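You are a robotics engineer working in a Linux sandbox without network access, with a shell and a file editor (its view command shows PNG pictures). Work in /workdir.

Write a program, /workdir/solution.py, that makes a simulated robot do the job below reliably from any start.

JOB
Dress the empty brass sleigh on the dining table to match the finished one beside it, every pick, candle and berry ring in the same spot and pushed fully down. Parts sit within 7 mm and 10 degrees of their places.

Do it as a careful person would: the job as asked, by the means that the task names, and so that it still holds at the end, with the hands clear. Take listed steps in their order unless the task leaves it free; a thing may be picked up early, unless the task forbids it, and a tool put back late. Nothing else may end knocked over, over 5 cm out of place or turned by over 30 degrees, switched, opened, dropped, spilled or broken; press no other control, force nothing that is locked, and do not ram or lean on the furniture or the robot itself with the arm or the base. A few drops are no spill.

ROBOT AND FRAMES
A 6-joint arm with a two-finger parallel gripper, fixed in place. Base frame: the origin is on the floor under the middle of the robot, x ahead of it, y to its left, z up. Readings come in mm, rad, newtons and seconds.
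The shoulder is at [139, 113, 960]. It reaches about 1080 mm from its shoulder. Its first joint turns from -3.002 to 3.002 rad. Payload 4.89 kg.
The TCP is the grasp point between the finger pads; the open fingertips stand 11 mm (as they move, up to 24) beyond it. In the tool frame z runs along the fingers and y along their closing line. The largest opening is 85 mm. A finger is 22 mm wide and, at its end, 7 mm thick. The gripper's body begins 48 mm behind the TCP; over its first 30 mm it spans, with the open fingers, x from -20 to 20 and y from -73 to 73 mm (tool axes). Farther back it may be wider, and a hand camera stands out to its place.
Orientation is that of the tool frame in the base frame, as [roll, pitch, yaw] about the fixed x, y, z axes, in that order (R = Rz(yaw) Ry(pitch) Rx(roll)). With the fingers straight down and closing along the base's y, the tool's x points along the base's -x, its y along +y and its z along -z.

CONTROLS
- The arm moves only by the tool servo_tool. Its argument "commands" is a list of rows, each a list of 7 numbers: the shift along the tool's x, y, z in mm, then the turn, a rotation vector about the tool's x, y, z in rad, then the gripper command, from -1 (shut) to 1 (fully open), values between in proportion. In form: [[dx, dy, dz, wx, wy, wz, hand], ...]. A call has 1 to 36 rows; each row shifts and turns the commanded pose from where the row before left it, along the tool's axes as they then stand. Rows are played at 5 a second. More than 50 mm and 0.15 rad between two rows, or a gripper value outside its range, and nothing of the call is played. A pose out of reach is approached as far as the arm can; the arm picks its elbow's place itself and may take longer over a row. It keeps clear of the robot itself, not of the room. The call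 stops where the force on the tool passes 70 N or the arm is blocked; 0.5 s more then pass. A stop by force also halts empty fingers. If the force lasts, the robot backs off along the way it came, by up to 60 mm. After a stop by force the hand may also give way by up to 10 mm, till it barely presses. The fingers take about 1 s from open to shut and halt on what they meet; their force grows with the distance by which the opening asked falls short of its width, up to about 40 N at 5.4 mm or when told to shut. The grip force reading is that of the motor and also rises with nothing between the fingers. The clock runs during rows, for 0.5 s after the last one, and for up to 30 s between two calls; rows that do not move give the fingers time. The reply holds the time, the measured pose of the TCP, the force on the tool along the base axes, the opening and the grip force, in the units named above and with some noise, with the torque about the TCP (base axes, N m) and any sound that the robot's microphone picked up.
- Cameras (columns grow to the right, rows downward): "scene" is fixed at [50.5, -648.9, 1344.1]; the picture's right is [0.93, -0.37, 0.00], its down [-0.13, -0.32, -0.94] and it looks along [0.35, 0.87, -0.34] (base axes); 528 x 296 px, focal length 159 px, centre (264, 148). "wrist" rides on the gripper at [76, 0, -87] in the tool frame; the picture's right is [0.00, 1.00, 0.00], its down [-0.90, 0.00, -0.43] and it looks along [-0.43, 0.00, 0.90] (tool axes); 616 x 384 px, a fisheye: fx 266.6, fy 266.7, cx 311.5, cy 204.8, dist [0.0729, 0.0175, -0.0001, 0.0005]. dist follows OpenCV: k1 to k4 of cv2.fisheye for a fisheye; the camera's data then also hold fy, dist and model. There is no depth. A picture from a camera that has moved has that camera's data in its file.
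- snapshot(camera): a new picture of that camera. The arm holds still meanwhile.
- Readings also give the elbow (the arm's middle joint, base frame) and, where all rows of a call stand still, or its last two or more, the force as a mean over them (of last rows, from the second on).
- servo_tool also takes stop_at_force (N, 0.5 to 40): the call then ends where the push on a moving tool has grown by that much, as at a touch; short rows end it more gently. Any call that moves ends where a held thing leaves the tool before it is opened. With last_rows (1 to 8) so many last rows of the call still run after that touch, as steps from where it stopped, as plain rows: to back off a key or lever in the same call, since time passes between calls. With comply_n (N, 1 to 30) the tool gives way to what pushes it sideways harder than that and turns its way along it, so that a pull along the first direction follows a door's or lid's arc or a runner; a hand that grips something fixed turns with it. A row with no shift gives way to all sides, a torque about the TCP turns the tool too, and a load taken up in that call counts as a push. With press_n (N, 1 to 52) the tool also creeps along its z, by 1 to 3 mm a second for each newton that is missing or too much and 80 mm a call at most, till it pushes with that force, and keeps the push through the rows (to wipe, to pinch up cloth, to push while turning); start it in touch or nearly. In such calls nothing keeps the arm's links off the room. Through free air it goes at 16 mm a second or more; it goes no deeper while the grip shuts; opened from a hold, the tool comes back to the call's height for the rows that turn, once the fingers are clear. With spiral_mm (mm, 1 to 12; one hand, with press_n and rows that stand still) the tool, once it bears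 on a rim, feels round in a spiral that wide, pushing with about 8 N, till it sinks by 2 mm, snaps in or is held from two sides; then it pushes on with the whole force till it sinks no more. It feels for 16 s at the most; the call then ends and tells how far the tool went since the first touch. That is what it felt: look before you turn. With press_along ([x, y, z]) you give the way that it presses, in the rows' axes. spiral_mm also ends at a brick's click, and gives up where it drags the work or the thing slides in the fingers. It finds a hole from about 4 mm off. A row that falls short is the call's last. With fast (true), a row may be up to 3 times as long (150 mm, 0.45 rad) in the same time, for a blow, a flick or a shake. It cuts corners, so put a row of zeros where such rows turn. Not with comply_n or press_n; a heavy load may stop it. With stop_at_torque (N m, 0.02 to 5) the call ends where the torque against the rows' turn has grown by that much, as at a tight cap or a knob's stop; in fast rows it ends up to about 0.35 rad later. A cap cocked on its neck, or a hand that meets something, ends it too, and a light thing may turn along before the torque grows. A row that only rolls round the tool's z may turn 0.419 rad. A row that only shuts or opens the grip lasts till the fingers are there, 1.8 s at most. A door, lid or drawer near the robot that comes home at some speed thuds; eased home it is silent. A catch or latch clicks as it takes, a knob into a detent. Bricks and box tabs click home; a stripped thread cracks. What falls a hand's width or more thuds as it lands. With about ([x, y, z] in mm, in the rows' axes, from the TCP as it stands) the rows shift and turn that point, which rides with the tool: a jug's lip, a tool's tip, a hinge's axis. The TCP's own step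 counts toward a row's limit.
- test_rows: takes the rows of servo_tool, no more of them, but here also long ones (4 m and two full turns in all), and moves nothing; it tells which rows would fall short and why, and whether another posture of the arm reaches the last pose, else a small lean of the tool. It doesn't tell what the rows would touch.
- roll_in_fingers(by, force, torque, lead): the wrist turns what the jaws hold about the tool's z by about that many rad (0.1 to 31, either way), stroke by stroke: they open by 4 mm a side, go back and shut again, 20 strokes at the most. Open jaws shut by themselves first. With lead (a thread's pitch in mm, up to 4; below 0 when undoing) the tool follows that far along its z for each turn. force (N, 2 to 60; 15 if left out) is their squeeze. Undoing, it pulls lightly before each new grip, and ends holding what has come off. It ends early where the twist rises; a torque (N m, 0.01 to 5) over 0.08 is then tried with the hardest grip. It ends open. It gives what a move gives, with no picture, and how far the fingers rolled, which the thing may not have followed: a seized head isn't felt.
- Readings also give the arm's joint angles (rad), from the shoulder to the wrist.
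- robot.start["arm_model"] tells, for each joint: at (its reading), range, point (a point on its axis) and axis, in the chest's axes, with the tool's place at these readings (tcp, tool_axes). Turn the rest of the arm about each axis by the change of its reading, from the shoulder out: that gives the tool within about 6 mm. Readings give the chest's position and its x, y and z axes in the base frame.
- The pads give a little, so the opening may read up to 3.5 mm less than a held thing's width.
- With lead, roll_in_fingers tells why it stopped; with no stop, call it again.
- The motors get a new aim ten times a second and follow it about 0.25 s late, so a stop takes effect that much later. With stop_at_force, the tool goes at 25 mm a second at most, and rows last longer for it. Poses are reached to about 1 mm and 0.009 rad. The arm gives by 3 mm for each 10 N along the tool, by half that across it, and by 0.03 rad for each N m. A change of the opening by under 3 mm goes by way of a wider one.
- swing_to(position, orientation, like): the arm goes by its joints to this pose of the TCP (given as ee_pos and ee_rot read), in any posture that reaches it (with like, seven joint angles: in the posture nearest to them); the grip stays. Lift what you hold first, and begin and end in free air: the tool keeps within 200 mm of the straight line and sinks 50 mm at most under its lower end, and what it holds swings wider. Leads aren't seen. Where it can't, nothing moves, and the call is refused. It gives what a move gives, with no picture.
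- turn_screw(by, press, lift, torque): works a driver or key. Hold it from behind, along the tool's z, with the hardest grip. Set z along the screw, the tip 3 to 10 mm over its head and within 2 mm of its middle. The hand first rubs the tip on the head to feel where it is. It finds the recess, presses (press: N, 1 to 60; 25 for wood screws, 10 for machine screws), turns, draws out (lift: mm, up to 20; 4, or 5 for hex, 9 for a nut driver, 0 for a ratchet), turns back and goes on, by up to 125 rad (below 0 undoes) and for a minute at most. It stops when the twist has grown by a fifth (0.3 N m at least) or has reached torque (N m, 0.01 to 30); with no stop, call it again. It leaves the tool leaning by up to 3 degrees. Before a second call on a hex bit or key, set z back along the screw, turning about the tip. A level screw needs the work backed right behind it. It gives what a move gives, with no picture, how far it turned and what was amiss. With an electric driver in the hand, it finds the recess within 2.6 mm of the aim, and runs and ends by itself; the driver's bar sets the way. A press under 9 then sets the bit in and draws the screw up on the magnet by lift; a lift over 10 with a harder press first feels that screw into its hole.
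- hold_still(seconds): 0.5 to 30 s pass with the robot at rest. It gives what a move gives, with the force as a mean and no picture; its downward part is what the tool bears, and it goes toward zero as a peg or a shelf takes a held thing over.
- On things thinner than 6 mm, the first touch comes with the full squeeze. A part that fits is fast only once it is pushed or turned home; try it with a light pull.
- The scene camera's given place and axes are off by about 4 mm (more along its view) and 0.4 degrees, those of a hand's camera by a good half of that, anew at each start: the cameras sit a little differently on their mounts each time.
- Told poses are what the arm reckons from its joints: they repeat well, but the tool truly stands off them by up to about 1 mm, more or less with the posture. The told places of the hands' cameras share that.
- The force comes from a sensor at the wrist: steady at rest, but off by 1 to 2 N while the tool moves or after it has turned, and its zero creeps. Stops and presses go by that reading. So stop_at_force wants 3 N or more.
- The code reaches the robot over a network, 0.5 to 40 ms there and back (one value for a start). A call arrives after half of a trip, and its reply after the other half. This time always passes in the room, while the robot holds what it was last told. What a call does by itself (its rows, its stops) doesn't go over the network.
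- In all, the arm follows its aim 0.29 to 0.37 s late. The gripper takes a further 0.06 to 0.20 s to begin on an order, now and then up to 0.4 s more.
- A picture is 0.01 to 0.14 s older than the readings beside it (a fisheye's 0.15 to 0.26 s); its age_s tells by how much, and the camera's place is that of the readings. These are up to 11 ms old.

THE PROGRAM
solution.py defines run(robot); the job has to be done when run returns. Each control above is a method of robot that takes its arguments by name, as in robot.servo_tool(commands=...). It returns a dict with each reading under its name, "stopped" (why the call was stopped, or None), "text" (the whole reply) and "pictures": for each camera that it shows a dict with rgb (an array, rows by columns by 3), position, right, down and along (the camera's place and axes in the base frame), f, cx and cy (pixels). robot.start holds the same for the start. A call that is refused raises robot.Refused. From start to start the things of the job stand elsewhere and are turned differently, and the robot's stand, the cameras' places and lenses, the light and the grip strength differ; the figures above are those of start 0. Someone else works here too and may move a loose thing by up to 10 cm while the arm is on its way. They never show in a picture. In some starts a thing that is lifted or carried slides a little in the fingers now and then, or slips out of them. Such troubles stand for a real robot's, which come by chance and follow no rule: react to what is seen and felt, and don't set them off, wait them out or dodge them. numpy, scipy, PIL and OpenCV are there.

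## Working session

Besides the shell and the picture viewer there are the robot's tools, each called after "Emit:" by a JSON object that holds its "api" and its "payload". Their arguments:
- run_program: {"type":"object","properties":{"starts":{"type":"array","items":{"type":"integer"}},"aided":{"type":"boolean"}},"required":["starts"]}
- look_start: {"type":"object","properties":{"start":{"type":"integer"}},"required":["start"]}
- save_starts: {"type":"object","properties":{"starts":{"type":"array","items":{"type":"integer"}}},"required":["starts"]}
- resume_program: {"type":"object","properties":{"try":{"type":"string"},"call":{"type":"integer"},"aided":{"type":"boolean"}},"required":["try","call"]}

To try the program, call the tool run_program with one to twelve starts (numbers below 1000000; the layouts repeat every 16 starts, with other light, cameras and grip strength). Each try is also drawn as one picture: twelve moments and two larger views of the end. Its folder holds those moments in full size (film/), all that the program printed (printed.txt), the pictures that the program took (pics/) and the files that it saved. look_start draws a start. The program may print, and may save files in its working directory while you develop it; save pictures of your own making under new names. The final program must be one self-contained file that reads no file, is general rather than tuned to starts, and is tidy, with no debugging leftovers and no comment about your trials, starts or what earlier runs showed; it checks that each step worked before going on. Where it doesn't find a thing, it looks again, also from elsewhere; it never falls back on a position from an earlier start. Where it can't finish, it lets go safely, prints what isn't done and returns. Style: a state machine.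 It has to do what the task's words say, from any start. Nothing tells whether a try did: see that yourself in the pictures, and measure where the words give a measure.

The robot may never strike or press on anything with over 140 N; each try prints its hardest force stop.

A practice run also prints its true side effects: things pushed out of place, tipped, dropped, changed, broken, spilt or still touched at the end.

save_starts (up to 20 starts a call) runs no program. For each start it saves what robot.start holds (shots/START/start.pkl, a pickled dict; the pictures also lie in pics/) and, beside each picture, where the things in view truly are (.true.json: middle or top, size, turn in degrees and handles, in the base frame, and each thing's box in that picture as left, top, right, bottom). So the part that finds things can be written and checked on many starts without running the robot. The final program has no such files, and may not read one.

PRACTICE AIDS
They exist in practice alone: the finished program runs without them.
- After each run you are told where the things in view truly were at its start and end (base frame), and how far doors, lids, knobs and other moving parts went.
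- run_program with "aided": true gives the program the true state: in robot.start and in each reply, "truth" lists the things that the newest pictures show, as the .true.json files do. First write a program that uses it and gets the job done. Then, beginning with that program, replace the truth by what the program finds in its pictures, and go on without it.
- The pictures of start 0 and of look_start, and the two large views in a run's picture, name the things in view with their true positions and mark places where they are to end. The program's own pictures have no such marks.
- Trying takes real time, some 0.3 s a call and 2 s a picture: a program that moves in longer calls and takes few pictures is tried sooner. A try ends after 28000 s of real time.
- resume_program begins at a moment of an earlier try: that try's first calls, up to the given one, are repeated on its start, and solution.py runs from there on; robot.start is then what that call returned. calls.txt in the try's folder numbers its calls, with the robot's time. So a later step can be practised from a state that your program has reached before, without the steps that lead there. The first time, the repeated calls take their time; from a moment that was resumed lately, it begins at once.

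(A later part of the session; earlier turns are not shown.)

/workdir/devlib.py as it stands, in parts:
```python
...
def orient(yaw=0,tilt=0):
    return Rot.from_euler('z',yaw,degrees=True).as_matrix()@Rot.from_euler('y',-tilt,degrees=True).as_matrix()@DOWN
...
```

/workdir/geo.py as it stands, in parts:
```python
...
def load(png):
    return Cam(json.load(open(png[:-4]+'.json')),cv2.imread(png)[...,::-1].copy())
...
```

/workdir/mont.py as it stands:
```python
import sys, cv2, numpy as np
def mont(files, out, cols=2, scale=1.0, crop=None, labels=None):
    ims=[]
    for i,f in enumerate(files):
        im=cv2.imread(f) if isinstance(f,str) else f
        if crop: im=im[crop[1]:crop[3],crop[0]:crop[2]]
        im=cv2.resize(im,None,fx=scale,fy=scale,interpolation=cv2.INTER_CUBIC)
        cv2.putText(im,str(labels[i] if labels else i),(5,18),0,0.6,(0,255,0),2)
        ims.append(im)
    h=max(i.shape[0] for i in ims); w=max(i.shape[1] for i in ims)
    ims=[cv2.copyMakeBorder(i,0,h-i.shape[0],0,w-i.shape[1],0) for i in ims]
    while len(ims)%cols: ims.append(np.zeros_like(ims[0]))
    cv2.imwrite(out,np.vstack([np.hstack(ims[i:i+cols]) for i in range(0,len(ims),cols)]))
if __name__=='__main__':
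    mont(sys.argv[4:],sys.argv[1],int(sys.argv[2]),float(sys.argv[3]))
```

Emit:
{"api": "run_program", "payload": {"starts": [8,9,10,11,12,13,14,15], "aided": true}}

```text
start 8: the program ran to its end; ended at 23 s after 24 calls; force stops 0; side effects: none; picture: runs/005_start8/film.png
truly, at the start (base frame, mm): brass sleigh middle [904.0, -220.0, 822.0], turned -93.0 degrees; poinsettia pick middle [809.0, 150.0, 797.0], turned -90.0 degrees; poinsettia pick middle [809.0, 70.0, 797.0], turned -90.0 degrees; berry spike middle [885.0, 185.0, 835.0], turned -90.0 degrees; berry spike middle [885.0, 35.0, 835.0], turned -90.0 degrees; snowy fir pick middle [960.0, 185.0, 842.0], turned -90.0 degrees; short taper middle [884.0, 111.0, 819.0], turned -90.0 degrees; short taper middle [959.0, 111.0, 819.0], turned -90.0 degrees; snowy fir pick middle [960.0, 35.0, 842.0], turned -90.0 degrees; candle cup middle [764.0, -33.0, 790.0], turned -91.0 degrees; candle cup middle [763.0, -100.0, 790.0], turned -91.0 degrees; cone pick middle [762.0, -167.0, 804.0], turned -91.0 degrees; ball pick middle [761.0, -234.0, 800.0], turned -91.0 degrees; ball pick middle [760.0, -301.0, 800.0], turned -91.0 degrees; reindeer pick middle [760.0, -369.0, 813.0], turned -91.0 degrees; berry ring middle [748.0, -489.0, 765.0], turned -24.0 degrees
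truly, at the end (base frame, mm): brass sleigh middle [904.0, -220.0, 822.0], turned -93.0 degrees; poinsettia pick middle [809.0, 150.0, 797.0], turned -90.0 degrees; poinsettia pick middle [809.0, 70.0, 797.0], turned -90.0 degrees; berry spike middle [885.0, 185.0, 835.0], turned -90.0 degrees; berry spike middle [885.0, 35.0, 835.0], turned -90.0 degrees; snowy fir pick middle [960.0, 185.0, 842.0], turned -90.0 degrees; short taper middle [884.0, 111.0, 819.0], turned -90.0 degrees; short taper middle [959.0, 111.0, 819.0], turned -90.0 degrees; snowy fir pick middle [960.0, 35.0, 842.0], turned -90.0 degrees; candle cup middle [764.0, -33.0, 790.0], turned -91.0 degrees; candle cup middle [763.0, -100.0, 790.0], turned -91.0 degrees; cone pick middle [762.0, -167.0, 804.0], turned -91.0 degrees; ball pick middle [761.0, -234.0, 800.0], turned -91.0 degrees; ball pick middle [760.0, -301.0, 800.0], turned -91.0 degrees; reindeer pick middle [760.0, -369.0, 813.0], turned -91.0 degrees; berry ring middle [748.0, -489.0, 765.0], turned -24.0 degrees

start 9: the program ran to its end; ended at 23 s after 24 calls; force stops 0; side effects: none; picture: runs/005_start9/film.png
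truly, at the start (base frame, mm): brass sleigh middle [799.0, -346.0, 822.0], turned -86.0 degrees; poinsettia pick middle [653.0, 75.0, 797.0], turned -85.0 degrees; poinsettia pick middle [660.0, -5.0, 797.0], turned -85.0 degrees; berry spike middle [726.0, 115.0, 835.0], turned -85.0 degrees; berry spike middle [739.0, -34.0, 835.0], turned -85.0 degrees; snowy fir pick middle [801.0, 122.0, 842.0], turned -85.0 degrees; short taper middle [732.0, 41.0, 819.0], turned -85.0 degrees; short taper middle [806.0, 48.0, 819.0], turned -85.0 degrees; snowy fir pick middle [814.0, -27.0, 842.0], turned -85.0 degrees; candle cup middle [662.0, -109.0, 790.0], turned -87.0 degrees; candle cup middle [666.0, -176.0, 790.0], turned -87.0 degrees; cone pick middle [669.0, -243.0, 804.0], turned -87.0 degrees; ball pick middle [672.0, -309.0, 800.0], turned -87.0 degrees; ball pick middle [676.0, -376.0, 800.0], turned -87.0 degrees; reindeer pick middle [679.0, -445.0, 813.0], turned -87.0 degrees; berry ring middle [682.0, -577.0, 765.0], turned -83.0 degrees
truly, at the end (base frame, mm): brass sleigh middle [799.0, -346.0, 822.0], turned -86.0 degrees; poinsettia pick middle [653.0, 75.0, 797.0], turned -85.0 degrees; poinsettia pick middle [660.0, -5.0, 797.0], turned -85.0 degrees; berry spike middle [726.0, 115.0, 835.0], turned -85.0 degrees; berry spike middle [739.0, -34.0, 835.0], turned -85.0 degrees; snowy fir pick middle [801.0, 122.0, 842.0], turned -85.0 degrees; short taper middle [732.0, 41.0, 819.0], turned -85.0 degrees; short taper middle [806.0, 48.0, 819.0], turned -85.0 degrees; snowy fir pick middle [814.0, -27.0, 842.0], turned -85.0 degrees; candle cup middle [662.0, -109.0, 790.0], turned -87.0 degrees; candle cup middle [666.0, -176.0, 790.0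], turned -87.0 degrees; cone pick middle [669.0, -243.0, 804.0], turned -87.0 degrees; ball pick middle [672.0, -309.0, 800.0], turned -87.0 degrees; ball pick middle [676.0, -376.0, 800.0], turned -87.0 degrees; reindeer pick middle [679.0, -445.0, 813.0], turned -87.0 degrees; berry ring middle [682.0, -577.0, 765.0], turned -83.0 degrees

start 10: the program ran to its end; ended at 26 s after 24 calls; force stops 0; side effects: none; picture: runs/005_start10/film.png
truly, at the start (base frame, mm): brass sleigh middle [854.0, -340.0, 822.0], turned -98.0 degrees; poinsettia pick middle [751.0, 75.0, 797.0], turned -98.0 degrees; poinsettia pick middle [739.0, -4.0, 797.0], turned -98.0 degrees; berry spike middle [831.0, 98.0, 835.0], turned -98.0 degrees; berry spike middle [809.0, -50.0, 835.0], turned -98.0 degrees; snowy fir pick middle [905.0, 87.0, 842.0], turned -98.0 degrees; short taper middle [819.0, 25.0, 819.0], turned -98.0 degrees; short taper middle [893.0, 14.0, 819.0], turned -98.0 degrees; snowy fir pick middle [883.0, -61.0, 842.0], turned -98.0 degrees; candle cup middle [728.0, -121.0, 790.0], turned -90.0 degrees; candle cup middle [728.0, -188.0, 790.0], turned -90.0 degrees; cone pick middle [728.0, -255.0, 804.0], turned -90.0 degrees; ball pick middle [728.0, -322.0, 800.0], turned -90.0 degrees; ball pick middle [728.0, -389.0, 800.0], turned -90.0 degrees; reindeer pick middle [729.0, -458.0, 813.0], turned -90.0 degrees; berry ring middle [717.0, -530.0, 765.0], turned -28.0 degrees
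truly, at the end (base frame, mm): brass sleigh middle [854.0, -340.0, 822.0], turned -98.0 degrees; poinsettia pick middle [751.0, 75.0, 797.0], turned -98.0 degrees; poinsettia pick middle [739.0, -4.0, 797.0], turned -98.0 degrees; berry spike middle [831.0, 98.0, 835.0], turned -98.0 degrees; berry spike middle [809.0, -50.0, 835.0], turned -98.0 degrees; snowy fir pick middle [905.0, 87.0, 842.0], turned -98.0 degrees; short taper middle [819.0, 25.0, 819.0], turned -98.0 degrees; short taper middle [893.0, 14.0, 819.0], turned -98.0 degrees; snowy fir pick middle [883.0, -61.0, 842.0], turned -98.0 degrees; candle cup middle [728.0, -121.0, 790.0], turned -90.0 degrees; candle cup middle [728.0, -188.0, 790.0], turned -90.0 degrees; cone pick middle [728.0, -255.0, 804.0], turned -90.0 degrees; ball pick middle [728.0, -322.0, 800.0], turned -90.0 degrees; ball pick middle [728.0, -389.0, 800.0], turned -90.0 degrees; reindeer pick middle [729.0, -458.0, 813.0], turned -90.0 degrees; pick block middle [819.0, 25.0, 774.0], turned -98.0 degrees

start 11: the program ran to its end; ended at 24 s after 24 calls; force stops 0; side effects: none; picture: runs/005_start11/film.png
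truly, at the start (base frame, mm): brass sleigh middle [838.0, -238.0, 822.0], turned -95.0 degrees; poinsettia pick middle [705.0, 101.0, 797.0], turned -86.0 degrees; poinsettia pick middle [711.0, 21.0, 797.0], turned -86.0 degrees; berry spike middle [779.0, 141.0, 835.0], turned -86.0 degrees; berry spike middle [788.0, -9.0, 835.0], turned -86.0 degrees; snowy fir pick middle [853.0, 146.0, 842.0], turned -86.0 degrees; short taper middle [783.0, 67.0, 819.0], turned -86.0 degrees; short taper middle [858.0, 72.0, 819.0], turned -86.0 degrees; snowy fir pick middle [864.0, -4.0, 842.0], turned -86.0 degrees; candle cup middle [704.0, -93.0, 790.0], turned -87.0 degrees; candle cup middle [707.0, -160.0, 790.0], turned -87.0 degrees; cone pick middle [710.0, -227.0, 804.0], turned -87.0 degrees; ball pick middle [713.0, -293.0, 800.0], turned -87.0 degrees; ball pick middle [716.0, -360.0, 800.0], turned -87.0 degrees; reindeer pick middle [720.0, -429.0, 813.0], turned -87.0 degrees; berry ring middle [848.0, -462.0, 765.0], turned 84.0 degrees
truly, at the end (base frame, mm): brass sleigh middle [838.0, -238.0, 822.0], turned -95.0 degrees; poinsettia pick middle [705.0, 101.0, 797.0], turned -86.0 degrees; poinsettia pick middle [711.0, 21.0, 797.0], turned -86.0 degrees; berry spike middle [779.0, 141.0, 835.0], turned -86.0 degrees; berry spike middle [788.0, -9.0, 835.0], turned -86.0 degrees; snowy fir pick middle [853.0, 146.0, 842.0], turned -86.0 degrees; short taper middle [783.0, 67.0, 819.0], turned -86.0 degrees; short taper middle [858.0, 72.0, 819.0], turned -86.0 degrees; snowy fir pick middle [864.0, -4.0, 842.0], turned -86.0 degrees; candle cup middle [704.0, -93.0, 790.0], turned -87.0 degrees; candle cup middle [707.0, -160.0, 790.0], turned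 -87.0 degrees; cone pick middle [710.0, -227.0, 804.0], turned -87.0 degrees; ball pick middle [713.0, -293.0, 800.0], turned -87.0 degrees; ball pick middle [716.0, -360.0, 800.0], turned -87.0 degrees; reindeer pick middle [720.0, -429.0, 813.0], turned -87.0 degrees; berry ring middle [848.0, -462.0, 765.0], turned 84.0 degrees

start 12: the program ran to its end; ended at 23 s after 24 calls; force stops 0; side effects: none; picture: runs/005_start12/film.png
truly, at the start (base frame, mm): brass sleigh middle [838.0, -239.0, 822.0], turned -85.0 degrees; poinsettia pick middle [692.0, 129.0, 797.0], turned -89.0 degrees; poinsettia pick middle [694.0, 49.0, 797.0], turned -89.0 degrees; berry spike middle [767.0, 165.0, 835.0], turned -89.0 degrees; berry spike middle [770.0, 16.0, 835.0], turned -89.0 degrees; snowy fir pick middle [843.0, 167.0, 842.0], turned -89.0 degrees; short taper middle [768.0, 91.0, 819.0], turned -89.0 degrees; short taper middle [843.0, 93.0, 819.0], turned -89.0 degrees; snowy fir pick middle [846.0, 17.0, 842.0], turned -89.0 degrees; candle cup middle [720.0, -83.0, 790.0], turned -90.0 degrees; candle cup middle [720.0, -150.0, 790.0], turned -90.0 degrees; cone pick middle [720.0, -217.0, 804.0], turned -90.0 degrees; ball pick middle [720.0, -284.0, 800.0], turned -90.0 degrees; ball pick middle [720.0, -351.0, 800.0], turned -90.0 degrees; reindeer pick middle [720.0, -419.0, 813.0], turned -90.0 degrees; berry ring middle [756.0, -496.0, 765.0], turned -100.0 degrees
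truly, at the end (base frame, mm): brass sleigh middle [838.0, -239.0, 822.0], turned -85.0 degrees; poinsettia pick middle [692.0, 129.0, 797.0], turned -89.0 degrees; poinsettia pick middle [694.0, 49.0, 797.0], turned -89.0 degrees; berry spike middle [767.0, 165.0, 835.0], turned -89.0 degrees; berry spike middle [770.0, 16.0, 835.0], turned -89.0 degrees; snowy fir pick middle [843.0, 167.0, 842.0], turned -89.0 degrees; short taper middle [768.0, 91.0, 819.0], turned -89.0 degrees; short taper middle [843.0, 93.0, 819.0], turned -89.0 degrees; snowy fir pick middle [846.0, 17.0, 842.0], turned -89.0 degrees; candle cup middle [720.0, -83.0, 790.0], turned -90.0 degrees; candle cup middle [720.0, -150.0, 790.0], turned -90.0 degrees; cone pick middle [720.0, -217.0, 804.0], turned -90.0 degrees; ball pick middle [720.0, -284.0, 800.0], turned -90.0 degrees; ball pick middle [720.0, -351.0, 800.0], turned -90.0 degrees; reindeer pick middle [720.0, -419.0, 813.0], turned -90.0 degrees; berry ring middle [756.0, -496.0, 765.0], turned -100.0 degrees

start 13: the program ran to its end; ended at 24 s after 24 calls; force stops 0; side effects: none; picture: runs/005_start13/film.png
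truly, at the start (base frame, mm): brass sleigh middle [830.0, -240.0, 822.0], turned 95.0 degrees; poinsettia pick middle [668.0, 147.0, 797.0], turned -85.0 degrees; poinsettia pick middle [675.0, 68.0, 797.0], turned -85.0 degrees; berry spike middle [741.0, 188.0, 835.0], turned -85.0 degrees; berry spike middle [753.0, 39.0, 835.0], turned -85.0 degrees; snowy fir pick middle [816.0, 194.0, 842.0], turned -85.0 degrees; short taper middle [746.0, 114.0, 819.0], turned -85.0 degrees; short taper middle [821.0, 120.0, 819.0], turned -85.0 degrees; snowy fir pick middle [829.0, 45.0, 842.0], turned -85.0 degrees; candle cup middle [673.0, -42.0, 790.0], turned -85.0 degrees; candle cup middle [679.0, -108.0, 790.0], turned -85.0 degrees; cone pick middle [684.0, -175.0, 804.0], turned -85.0 degrees; ball pick middle [690.0, -242.0, 800.0], turned -85.0 degrees; ball pick middle [695.0, -309.0, 800.0], turned -85.0 degrees; reindeer pick middle [701.0, -377.0, 813.0], turned -85.0 degrees; berry ring middle [670.0, -445.0, 765.0], turned -90.0 degrees
truly, at the end (base frame, mm): brass sleigh middle [830.0, -240.0, 822.0], turned 95.0 degrees; poinsettia pick middle [668.0, 147.0, 797.0], turned -85.0 degrees; poinsettia pick middle [675.0, 68.0, 797.0], turned -85.0 degrees; berry spike middle [741.0, 188.0, 835.0], turned -85.0 degrees; berry spike middle [753.0, 39.0, 835.0], turned -85.0 degrees; snowy fir pick middle [816.0, 194.0, 842.0], turned -85.0 degrees; short taper middle [746.0, 114.0, 819.0], turned -85.0 degrees; short taper middle [821.0, 120.0, 819.0], turned -85.0 degrees; snowy fir pick middle [829.0, 45.0, 842.0], turned -85.0 degrees; candle cup middle [673.0, -42.0, 790.0], turned -85.0 degrees; candle cup middle [679.0, -108.0, 790.0],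 turned -85.0 degrees; cone pick middle [684.0, -175.0, 804.0], turned -85.0 degrees; ball pick middle [690.0, -242.0, 800.0], turned -85.0 degrees; pick block middle [746.0, 114.0, 774.0], turned -85.0 degrees; jar lid middle [992.0, 50.0, 816.0], turned -10.0 degrees; hammered ball ornament middle [987.0, 237.0, 798.0], turned -49.0 degrees

start 14: the program ran to its end; ended at 24 s after 24 calls; force stops 0; side effects: none; picture: runs/005_start14/film.png
truly, at the start (base frame, mm): brass sleigh middle [784.0, -303.0, 822.0], turned -88.0 degrees; poinsettia pick middle [646.0, 54.0, 797.0], turned -87.0 degrees; poinsettia pick middle [649.0, -26.0, 797.0], turned -87.0 degrees; berry spike middle [720.0, 92.0, 835.0], turned -87.0 degrees; berry spike middle [726.0, -58.0, 835.0], turned -87.0 degrees; snowy fir pick middle [795.0, 95.0, 842.0], turned -87.0 degrees; short taper middle [722.0, 18.0, 819.0], turned -87.0 degrees; short taper middle [797.0, 21.0, 819.0], turned -87.0 degrees; snowy fir pick middle [802.0, -55.0, 842.0], turned -87.0 degrees; candle cup middle [655.0, -162.0, 790.0], turned -89.0 degrees; candle cup middle [656.0, -229.0, 790.0], turned -89.0 degrees; cone pick middle [658.0, -296.0, 804.0], turned -89.0 degrees; ball pick middle [659.0, -363.0, 800.0], turned -89.0 degrees; ball pick middle [660.0, -430.0, 800.0], turned -89.0 degrees; reindeer pick middle [661.0, -499.0, 813.0], turned -89.0 degrees; berry ring middle [614.0, -580.0, 765.0], turned -179.0 degrees
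truly, at the end (base frame, mm): brass sleigh middle [784.0, -303.0, 822.0], turned -88.0 degrees; poinsettia pick middle [646.0, 54.0, 797.0], turned -87.0 degrees; poinsettia pick middle [649.0, -26.0, 797.0], turned -87.0 degrees; berry spike middle [720.0, 92.0, 835.0], turned -87.0 degrees; berry spike middle [726.0, -58.0, 835.0], turned -87.0 degrees; snowy fir pick middle [795.0, 95.0, 842.0], turned -87.0 degrees; short taper middle [722.0, 18.0, 819.0], turned -87.0 degrees; short taper middle [797.0, 21.0, 819.0], turned -87.0 degrees; snowy fir pick middle [802.0, -55.0, 842.0], turned -87.0 degrees; candle cup middle [655.0, -162.0, 790.0], turned -89.0 degrees; candle cup middle [656.0, -229.0, 790.0], turned -89.0 degrees; cone pick middle [658.0, -296.0, 804.0], turned -89.0 degrees; ball pick middle [659.0, -363.0, 800.0], turned -89.0 degrees; ball pick middle [660.0, -430.0, 800.0], turned -89.0 degrees; reindeer pick middle [661.0, -499.0, 813.0], turned -89.0 degrees; berry ring middle [614.0, -580.0, 765.0], turned -179.0 degrees

start 15: the program ran to its end; ended at 21 s after 24 calls; force stops 0; side effects: none; picture: runs/005_start15/film.png
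truly, at the start (base frame, mm): brass sleigh middle [830.0, -253.0, 822.0], turned -88.0 degrees; poinsettia pick middle [707.0, 94.0, 797.0], turned -89.0 degrees; poinsettia pick middle [708.0, 14.0, 797.0], turned -89.0 degrees; berry spike middle [782.0, 129.0, 835.0], turned -89.0 degrees; berry spike middle [783.0, -21.0, 835.0], turned -89.0 degrees; snowy fir pick middle [857.0, 130.0, 842.0], turned -89.0 degrees; short taper middle [782.0, 55.0, 819.0], turned -89.0 degrees; short taper middle [857.0, 56.0, 819.0], turned -89.0 degrees; snowy fir pick middle [859.0, -20.0, 842.0], turned -89.0 degrees; candle cup middle [641.0, 6.0, 790.0], turned -90.0 degrees; candle cup middle [641.0, -61.0, 790.0], turned -90.0 degrees; cone pick middle [641.0, -128.0, 804.0], turned -90.0 degrees; ball pick middle [641.0, -195.0, 800.0], turned -90.0 degrees; ball pick middle [642.0, -262.0, 800.0], turned -90.0 degrees; reindeer pick middle [642.0, -331.0, 813.0], turned -90.0 degrees; berry ring middle [674.0, -475.0, 765.0], turned -78.0 degrees
truly, at the end (base frame, mm): brass sleigh middle [830.0, -253.0, 822.0], turned -88.0 degrees; poinsettia pick middle [707.0, 94.0, 797.0], turned -89.0 degrees; poinsettia pick middle [708.0, 14.0, 797.0], turned -89.0 degrees; berry spike middle [782.0, 129.0, 835.0], turned -89.0 degrees; berry spike middle [783.0, -21.0, 835.0], turned -89.0 degrees; snowy fir pick middle [857.0, 130.0, 842.0], turned -89.0 degrees; short taper middle [782.0, 55.0, 819.0], turned -89.0 degrees; short taper middle [857.0, 56.0, 819.0], turned -89.0 degrees; snowy fir pick middle [859.0, -20.0, 842.0], turned -89.0 degrees; candle cup middle [641.0, 6.0, 790.0], turned -90.0 degrees; candle cup middle [641.0, -61.0, 790.0], turned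 -90.0 degrees; cone pick middle [641.0, -128.0, 804.0], turned -90.0 degrees; ball pick middle [641.0, -195.0, 800.0], turned -90.0 degrees; ball pick middle [642.0, -262.0, 800.0], turned -90.0 degrees; reindeer pick middle [642.0, -331.0, 813.0], turned -90.0 degrees; berry ring middle [674.0, -475.0, 765.0], turned -78.0 degrees
```

```bash
cd /workdir; cat > data.py <<'E'
import pickle,glob,numpy as np
from geo import *
def shots(s):
    return pickle.load(open(glob.glob(f'/workdir/runs/00[45]_start{s}/shots.pkl')[0],'rb'))
E
python3 -c "
from mont import *; from data import *
mont([shots(s)[2]['rgb'][100:384,60:560,::-1].copy() for s in range(16)],'v/a.png',3,1.3)
mont([d['rgb'][...,::-1].copy() for d in shots(13)],'v/b.png',3,1.05)
"
```

```text
(no output)
```

View /workdir/v/a.png

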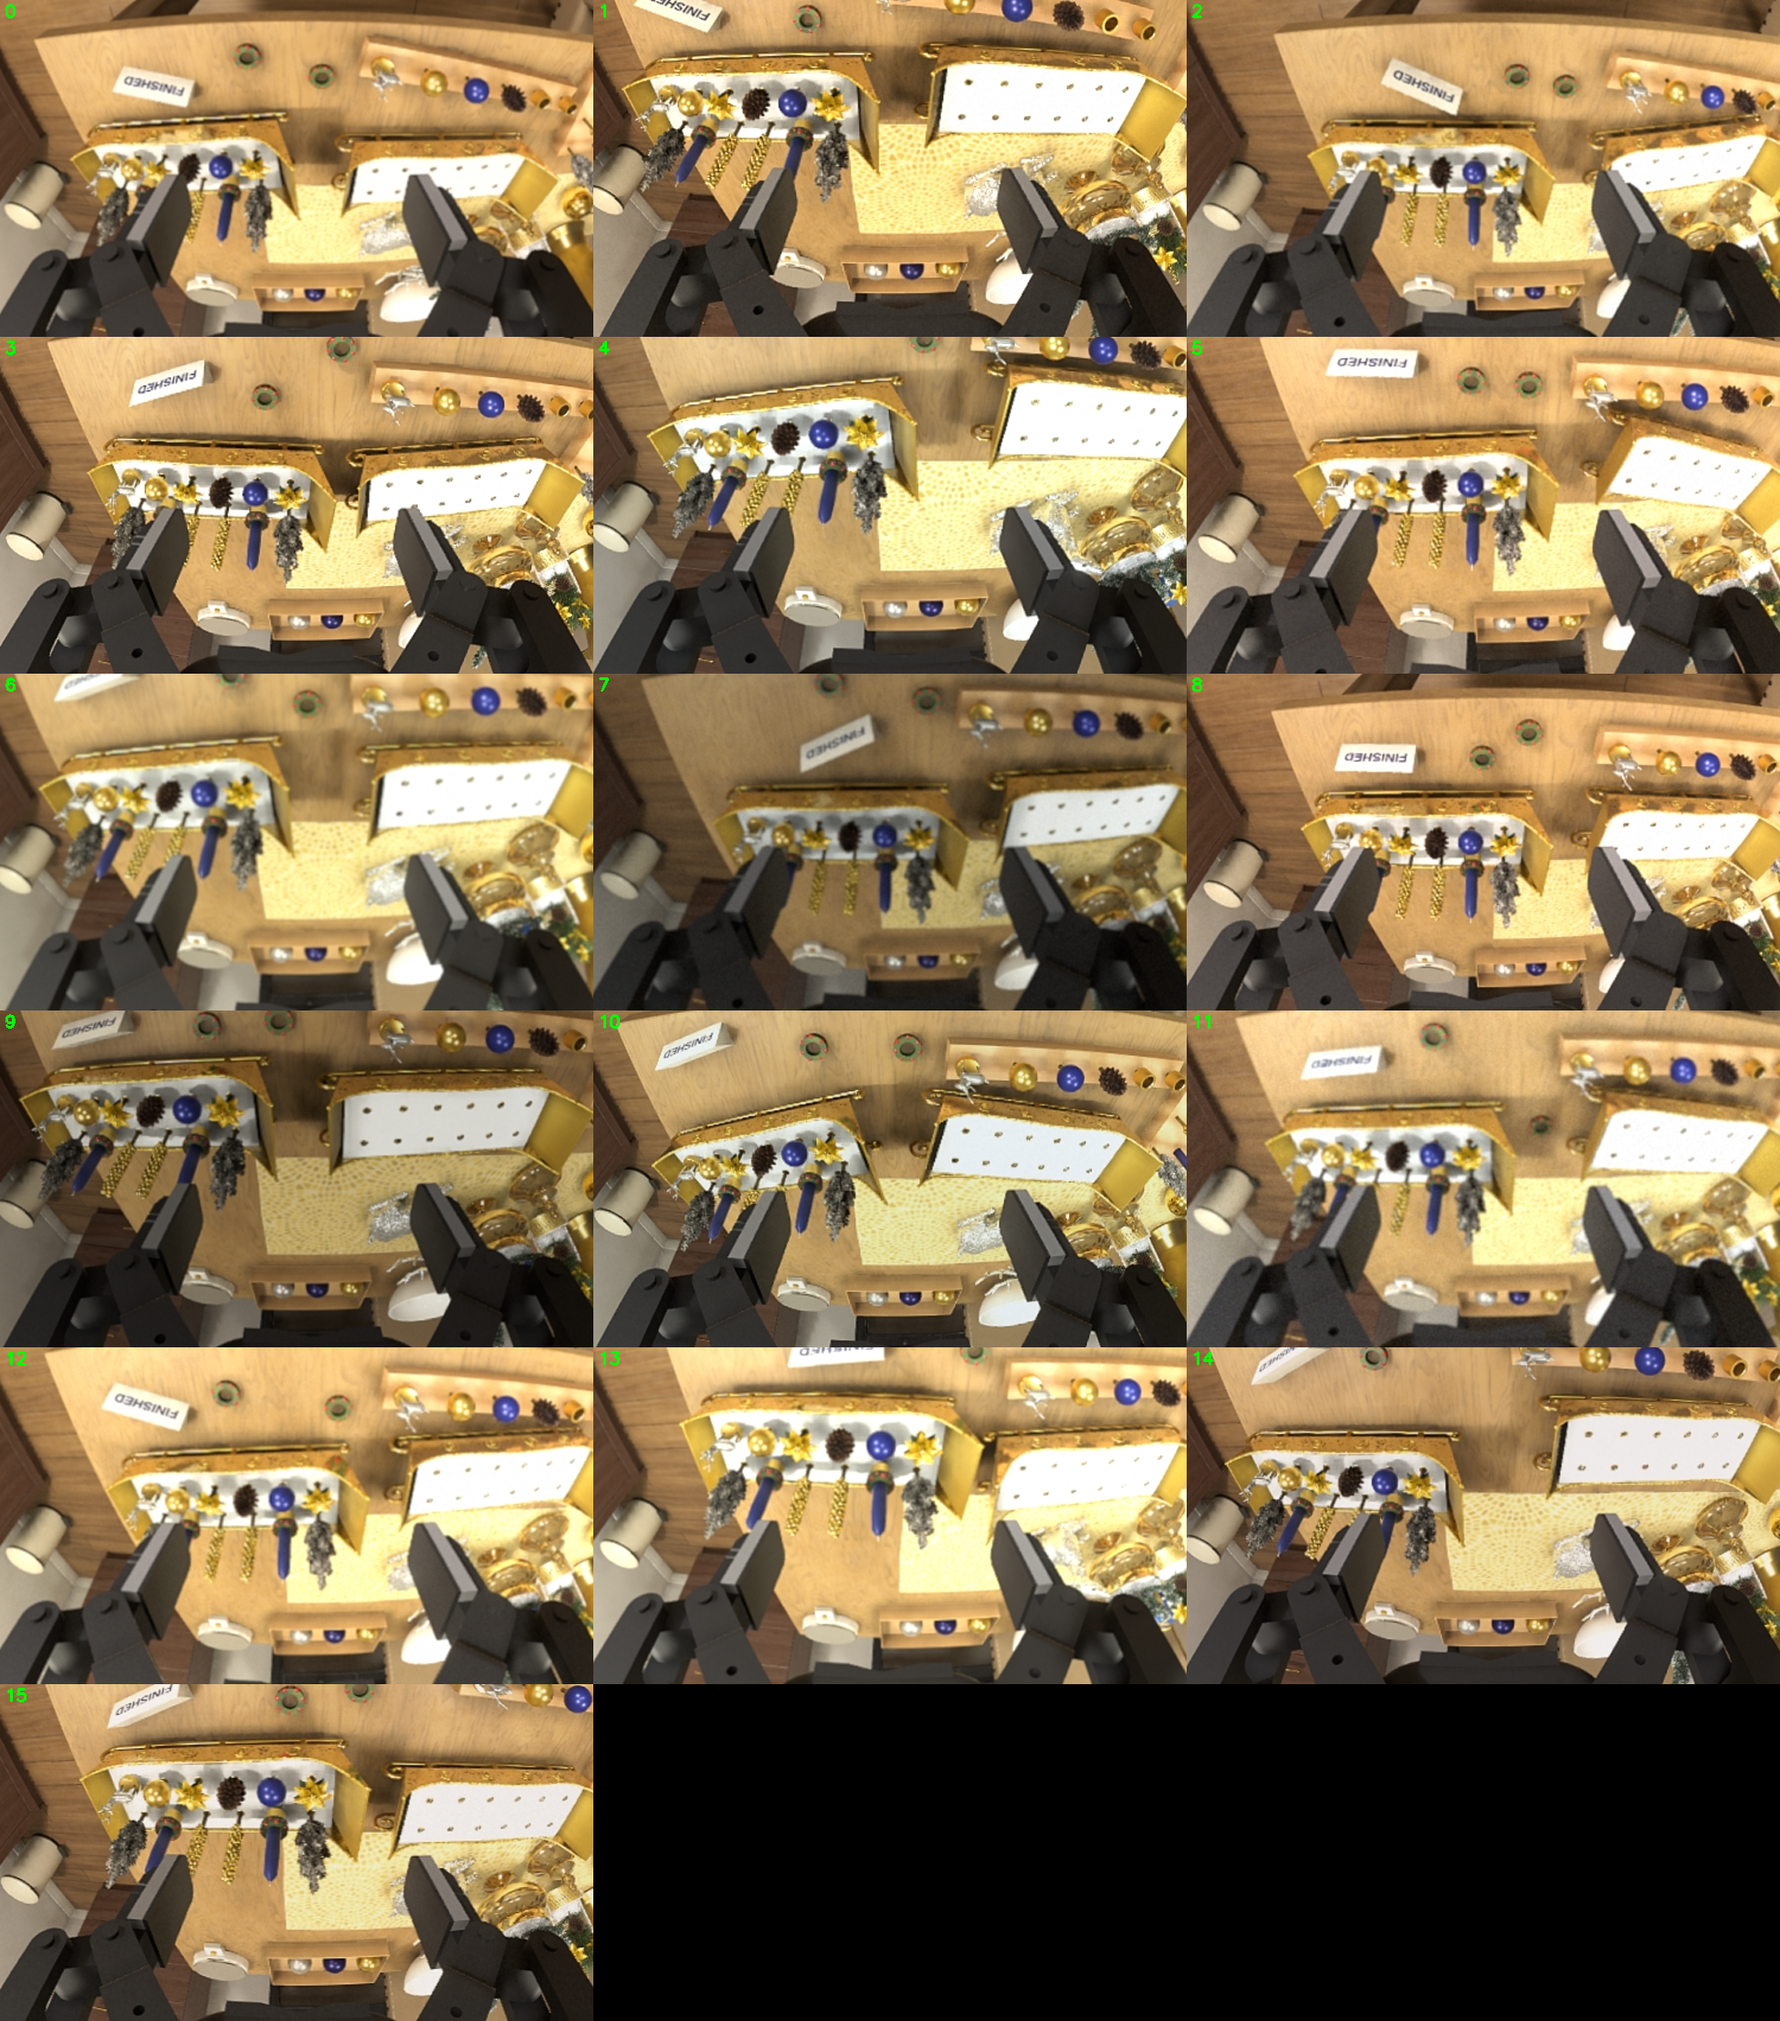

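View /workdir/v/b.png

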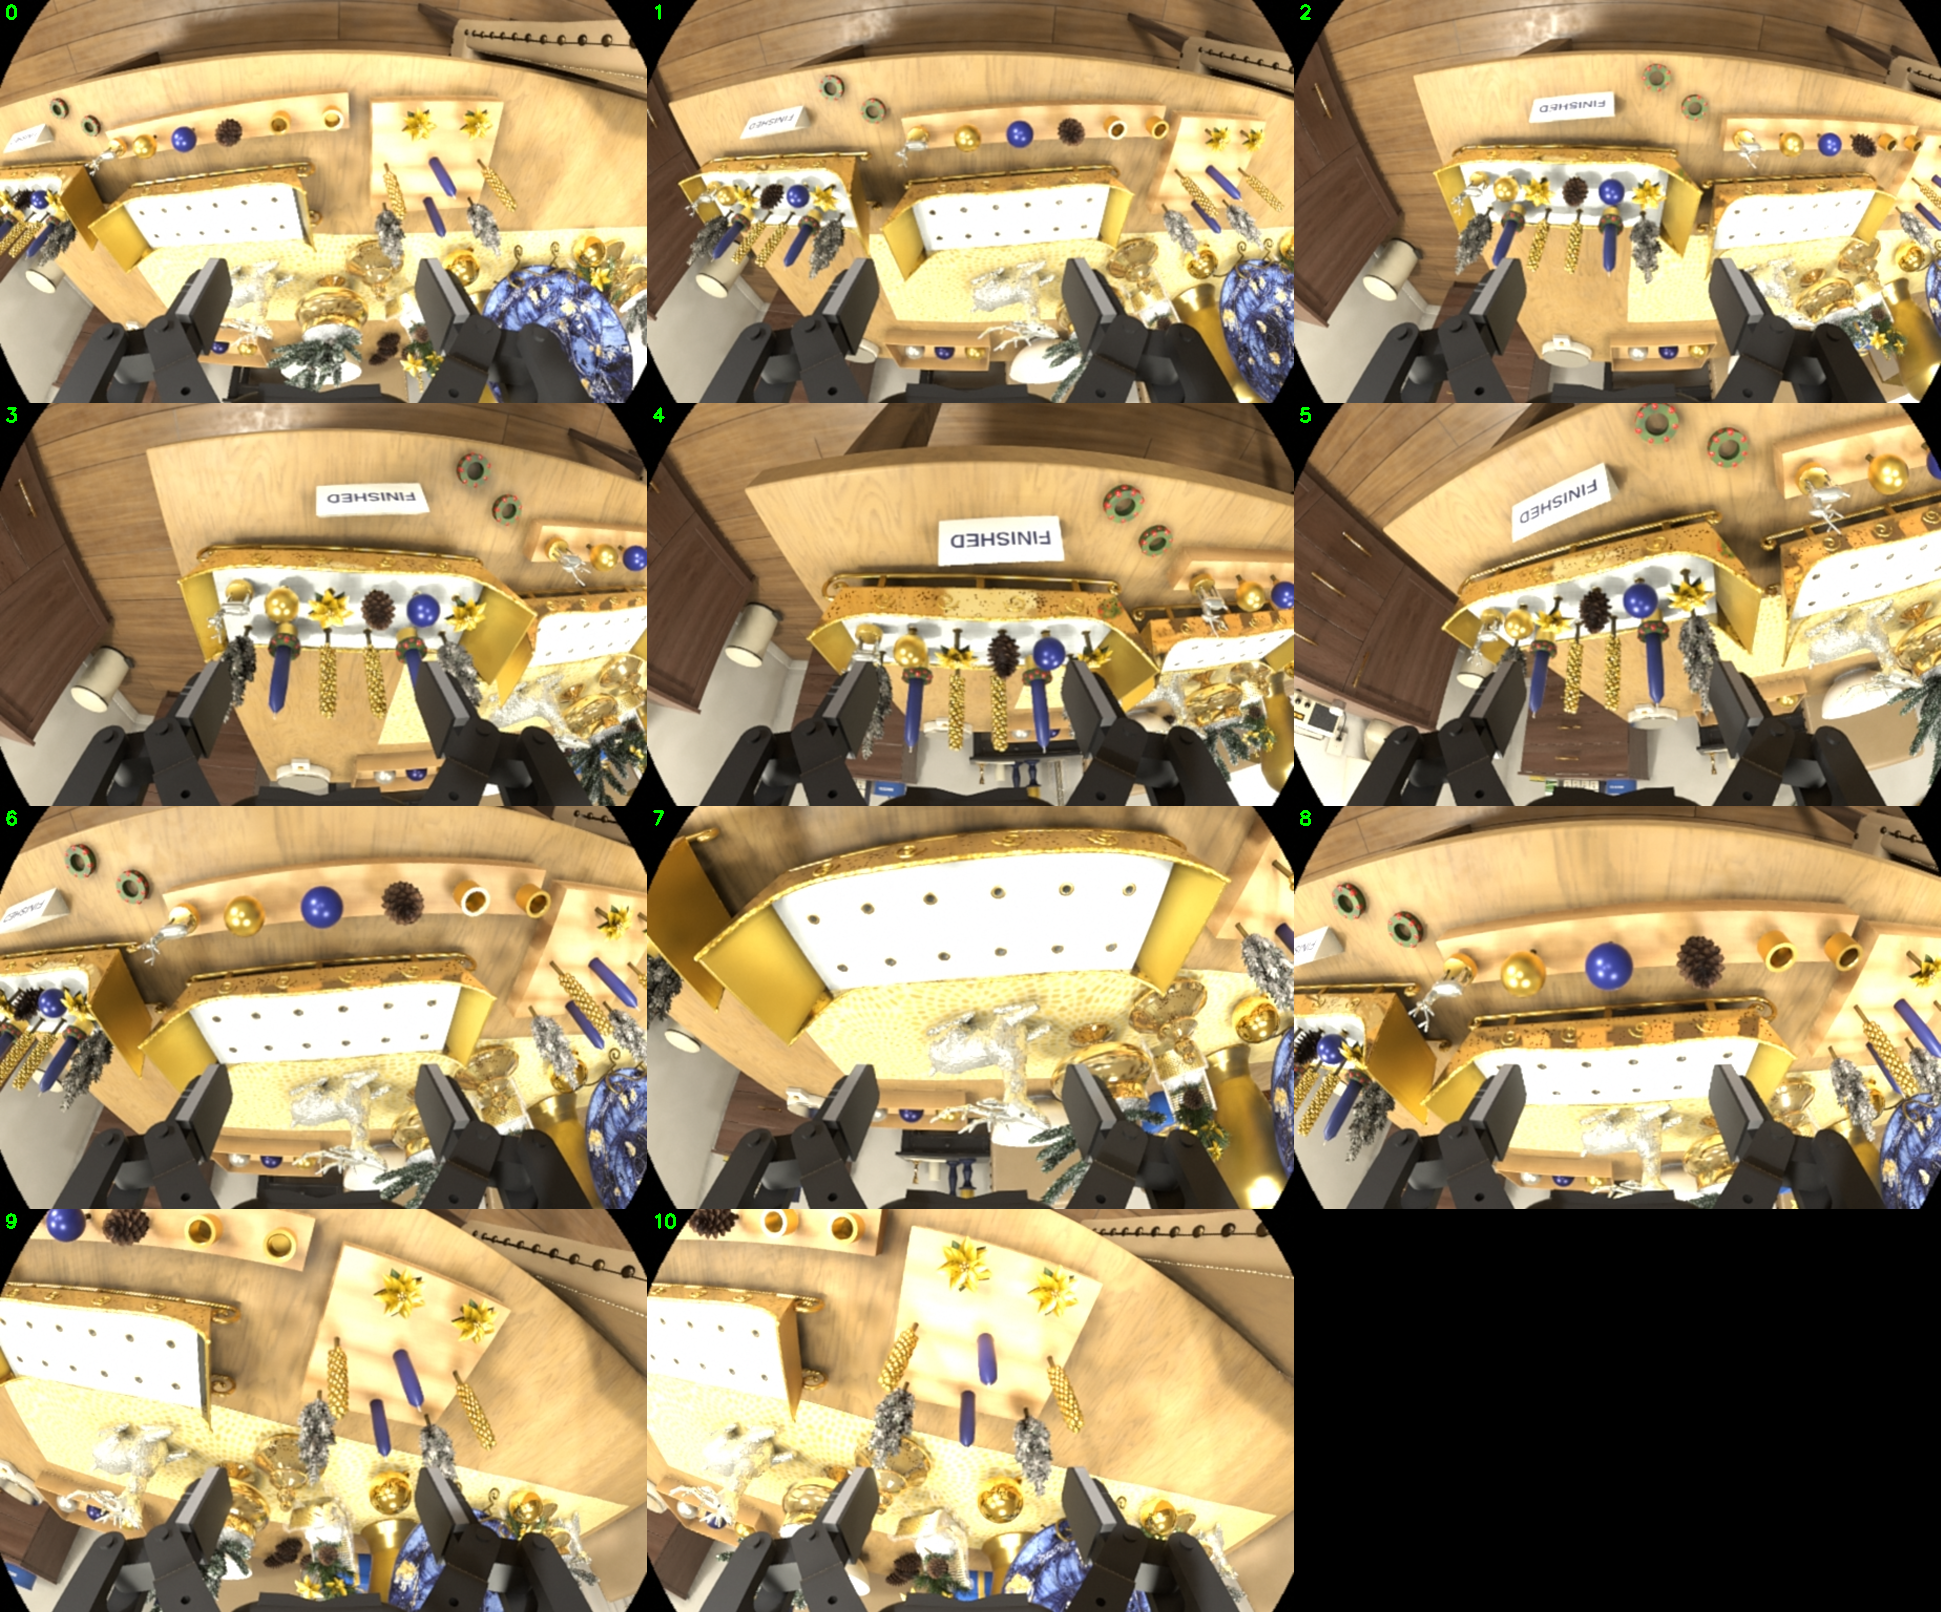

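```bash
cd /workdir; cat >> data.py <<'E'
import json
def truth(s):
    T={}
    for c in ('scene','wrist'):
        for t in json.load(open(f'/workdir/shots/{s}/pics/000_{c}.true.json'))['things']:
            T[(t['name'],tuple(t['centre']))]=t
    return list(T.values())
def named(s,n): return [t for t in truth(s) if t['name']==n]
E
python3 - <<'E'
from data import *
for s in range(16):
    t=named(s,'brass sleigh')[0]; c=np.array(t['centre']); yaw=(t['yaw']%180)-90
    n=np.array([np.cos(np.radians(yaw)),np.sin(np.radians(yaw)),0]); l=np.array([-n[1],n[0],0])
    out=[]
    for a,z in ((28,980),(-28,900)):
        row=[]
        for b in (-120,-24,120):
            p=c+a*n+b*l; p[2]=z
            row.append(next((th for th in range(0,70) if arm(p,orient(yaw,th))['D']<800),99))
        out.append(row)
    f=[next((th for th in range(0,70) if arm([*t['centre'][:2],980],orient(t['yaw']+90,th))['D']<800),99) for t in named(s,'snowy fir pick')]
    r=[next((th for th in range(0,70) if arm([*t['centre'][:2],800],orient(-20,th))['D']<800),99) for t in named(s,'berry ring')]
    print(s,out,f,r)
E
python3 -c "
from mont import *; from data import *
S=shots(9)
mont([S[4]['rgb'][130:384,150:480,::-1].copy(),S[3]['rgb'][130:384,150:480,::-1].copy(),S[7]['rgb'][0:254,150:480,::-1].copy(),S[8]['rgb'][30:284,100:430,::-1].copy()],'v/b.png',2,2.9)
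"
```

```text
0 [[37, 25, 14], [18, 7, 0]] [0, 0] [0]
1 [[4, 0, 0], [0, 0, 0]] [0, 0] [0]
2 [[22, 11, 1], [4, 0, 0]] [2, 4] [0]
3 [[23, 11, 0], [5, 0, 0]] [0, 0] [3]
4 [[0, 0, 0], [0, 0, 0]] [0, 0] [0]
5 [[1, 0, 0], [0, 0, 0]] [0, 0] [0]
6 [[5, 0, 0], [0, 0, 0]] [0, 0] [0]
7 [[9, 0, 0], [0, 0, 0]] [0, 0] [0]
8 [[15, 9, 4], [0, 0, 0]] [12, 8] [0]
9 [[10, 0, 0], [0, 0, 0]] [0, 0] [0]
10 [[15, 7, 1], [0, 0, 0]] [0, 0] [0]
11 [[2, 0, 0], [0, 0, 0]] [0, 0] [2]
12 [[6, 0, 0], [0, 0, 0]] [0, 0] [0]
13 [[5, 0, 0], [0, 0, 0]] [0, 0] [0]
14 [[0, 0, 0], [0, 0, 0]] [0, 0] [0]
15 [[5, 0, 0], [0, 0, 0]] [0, 0] [0]
```

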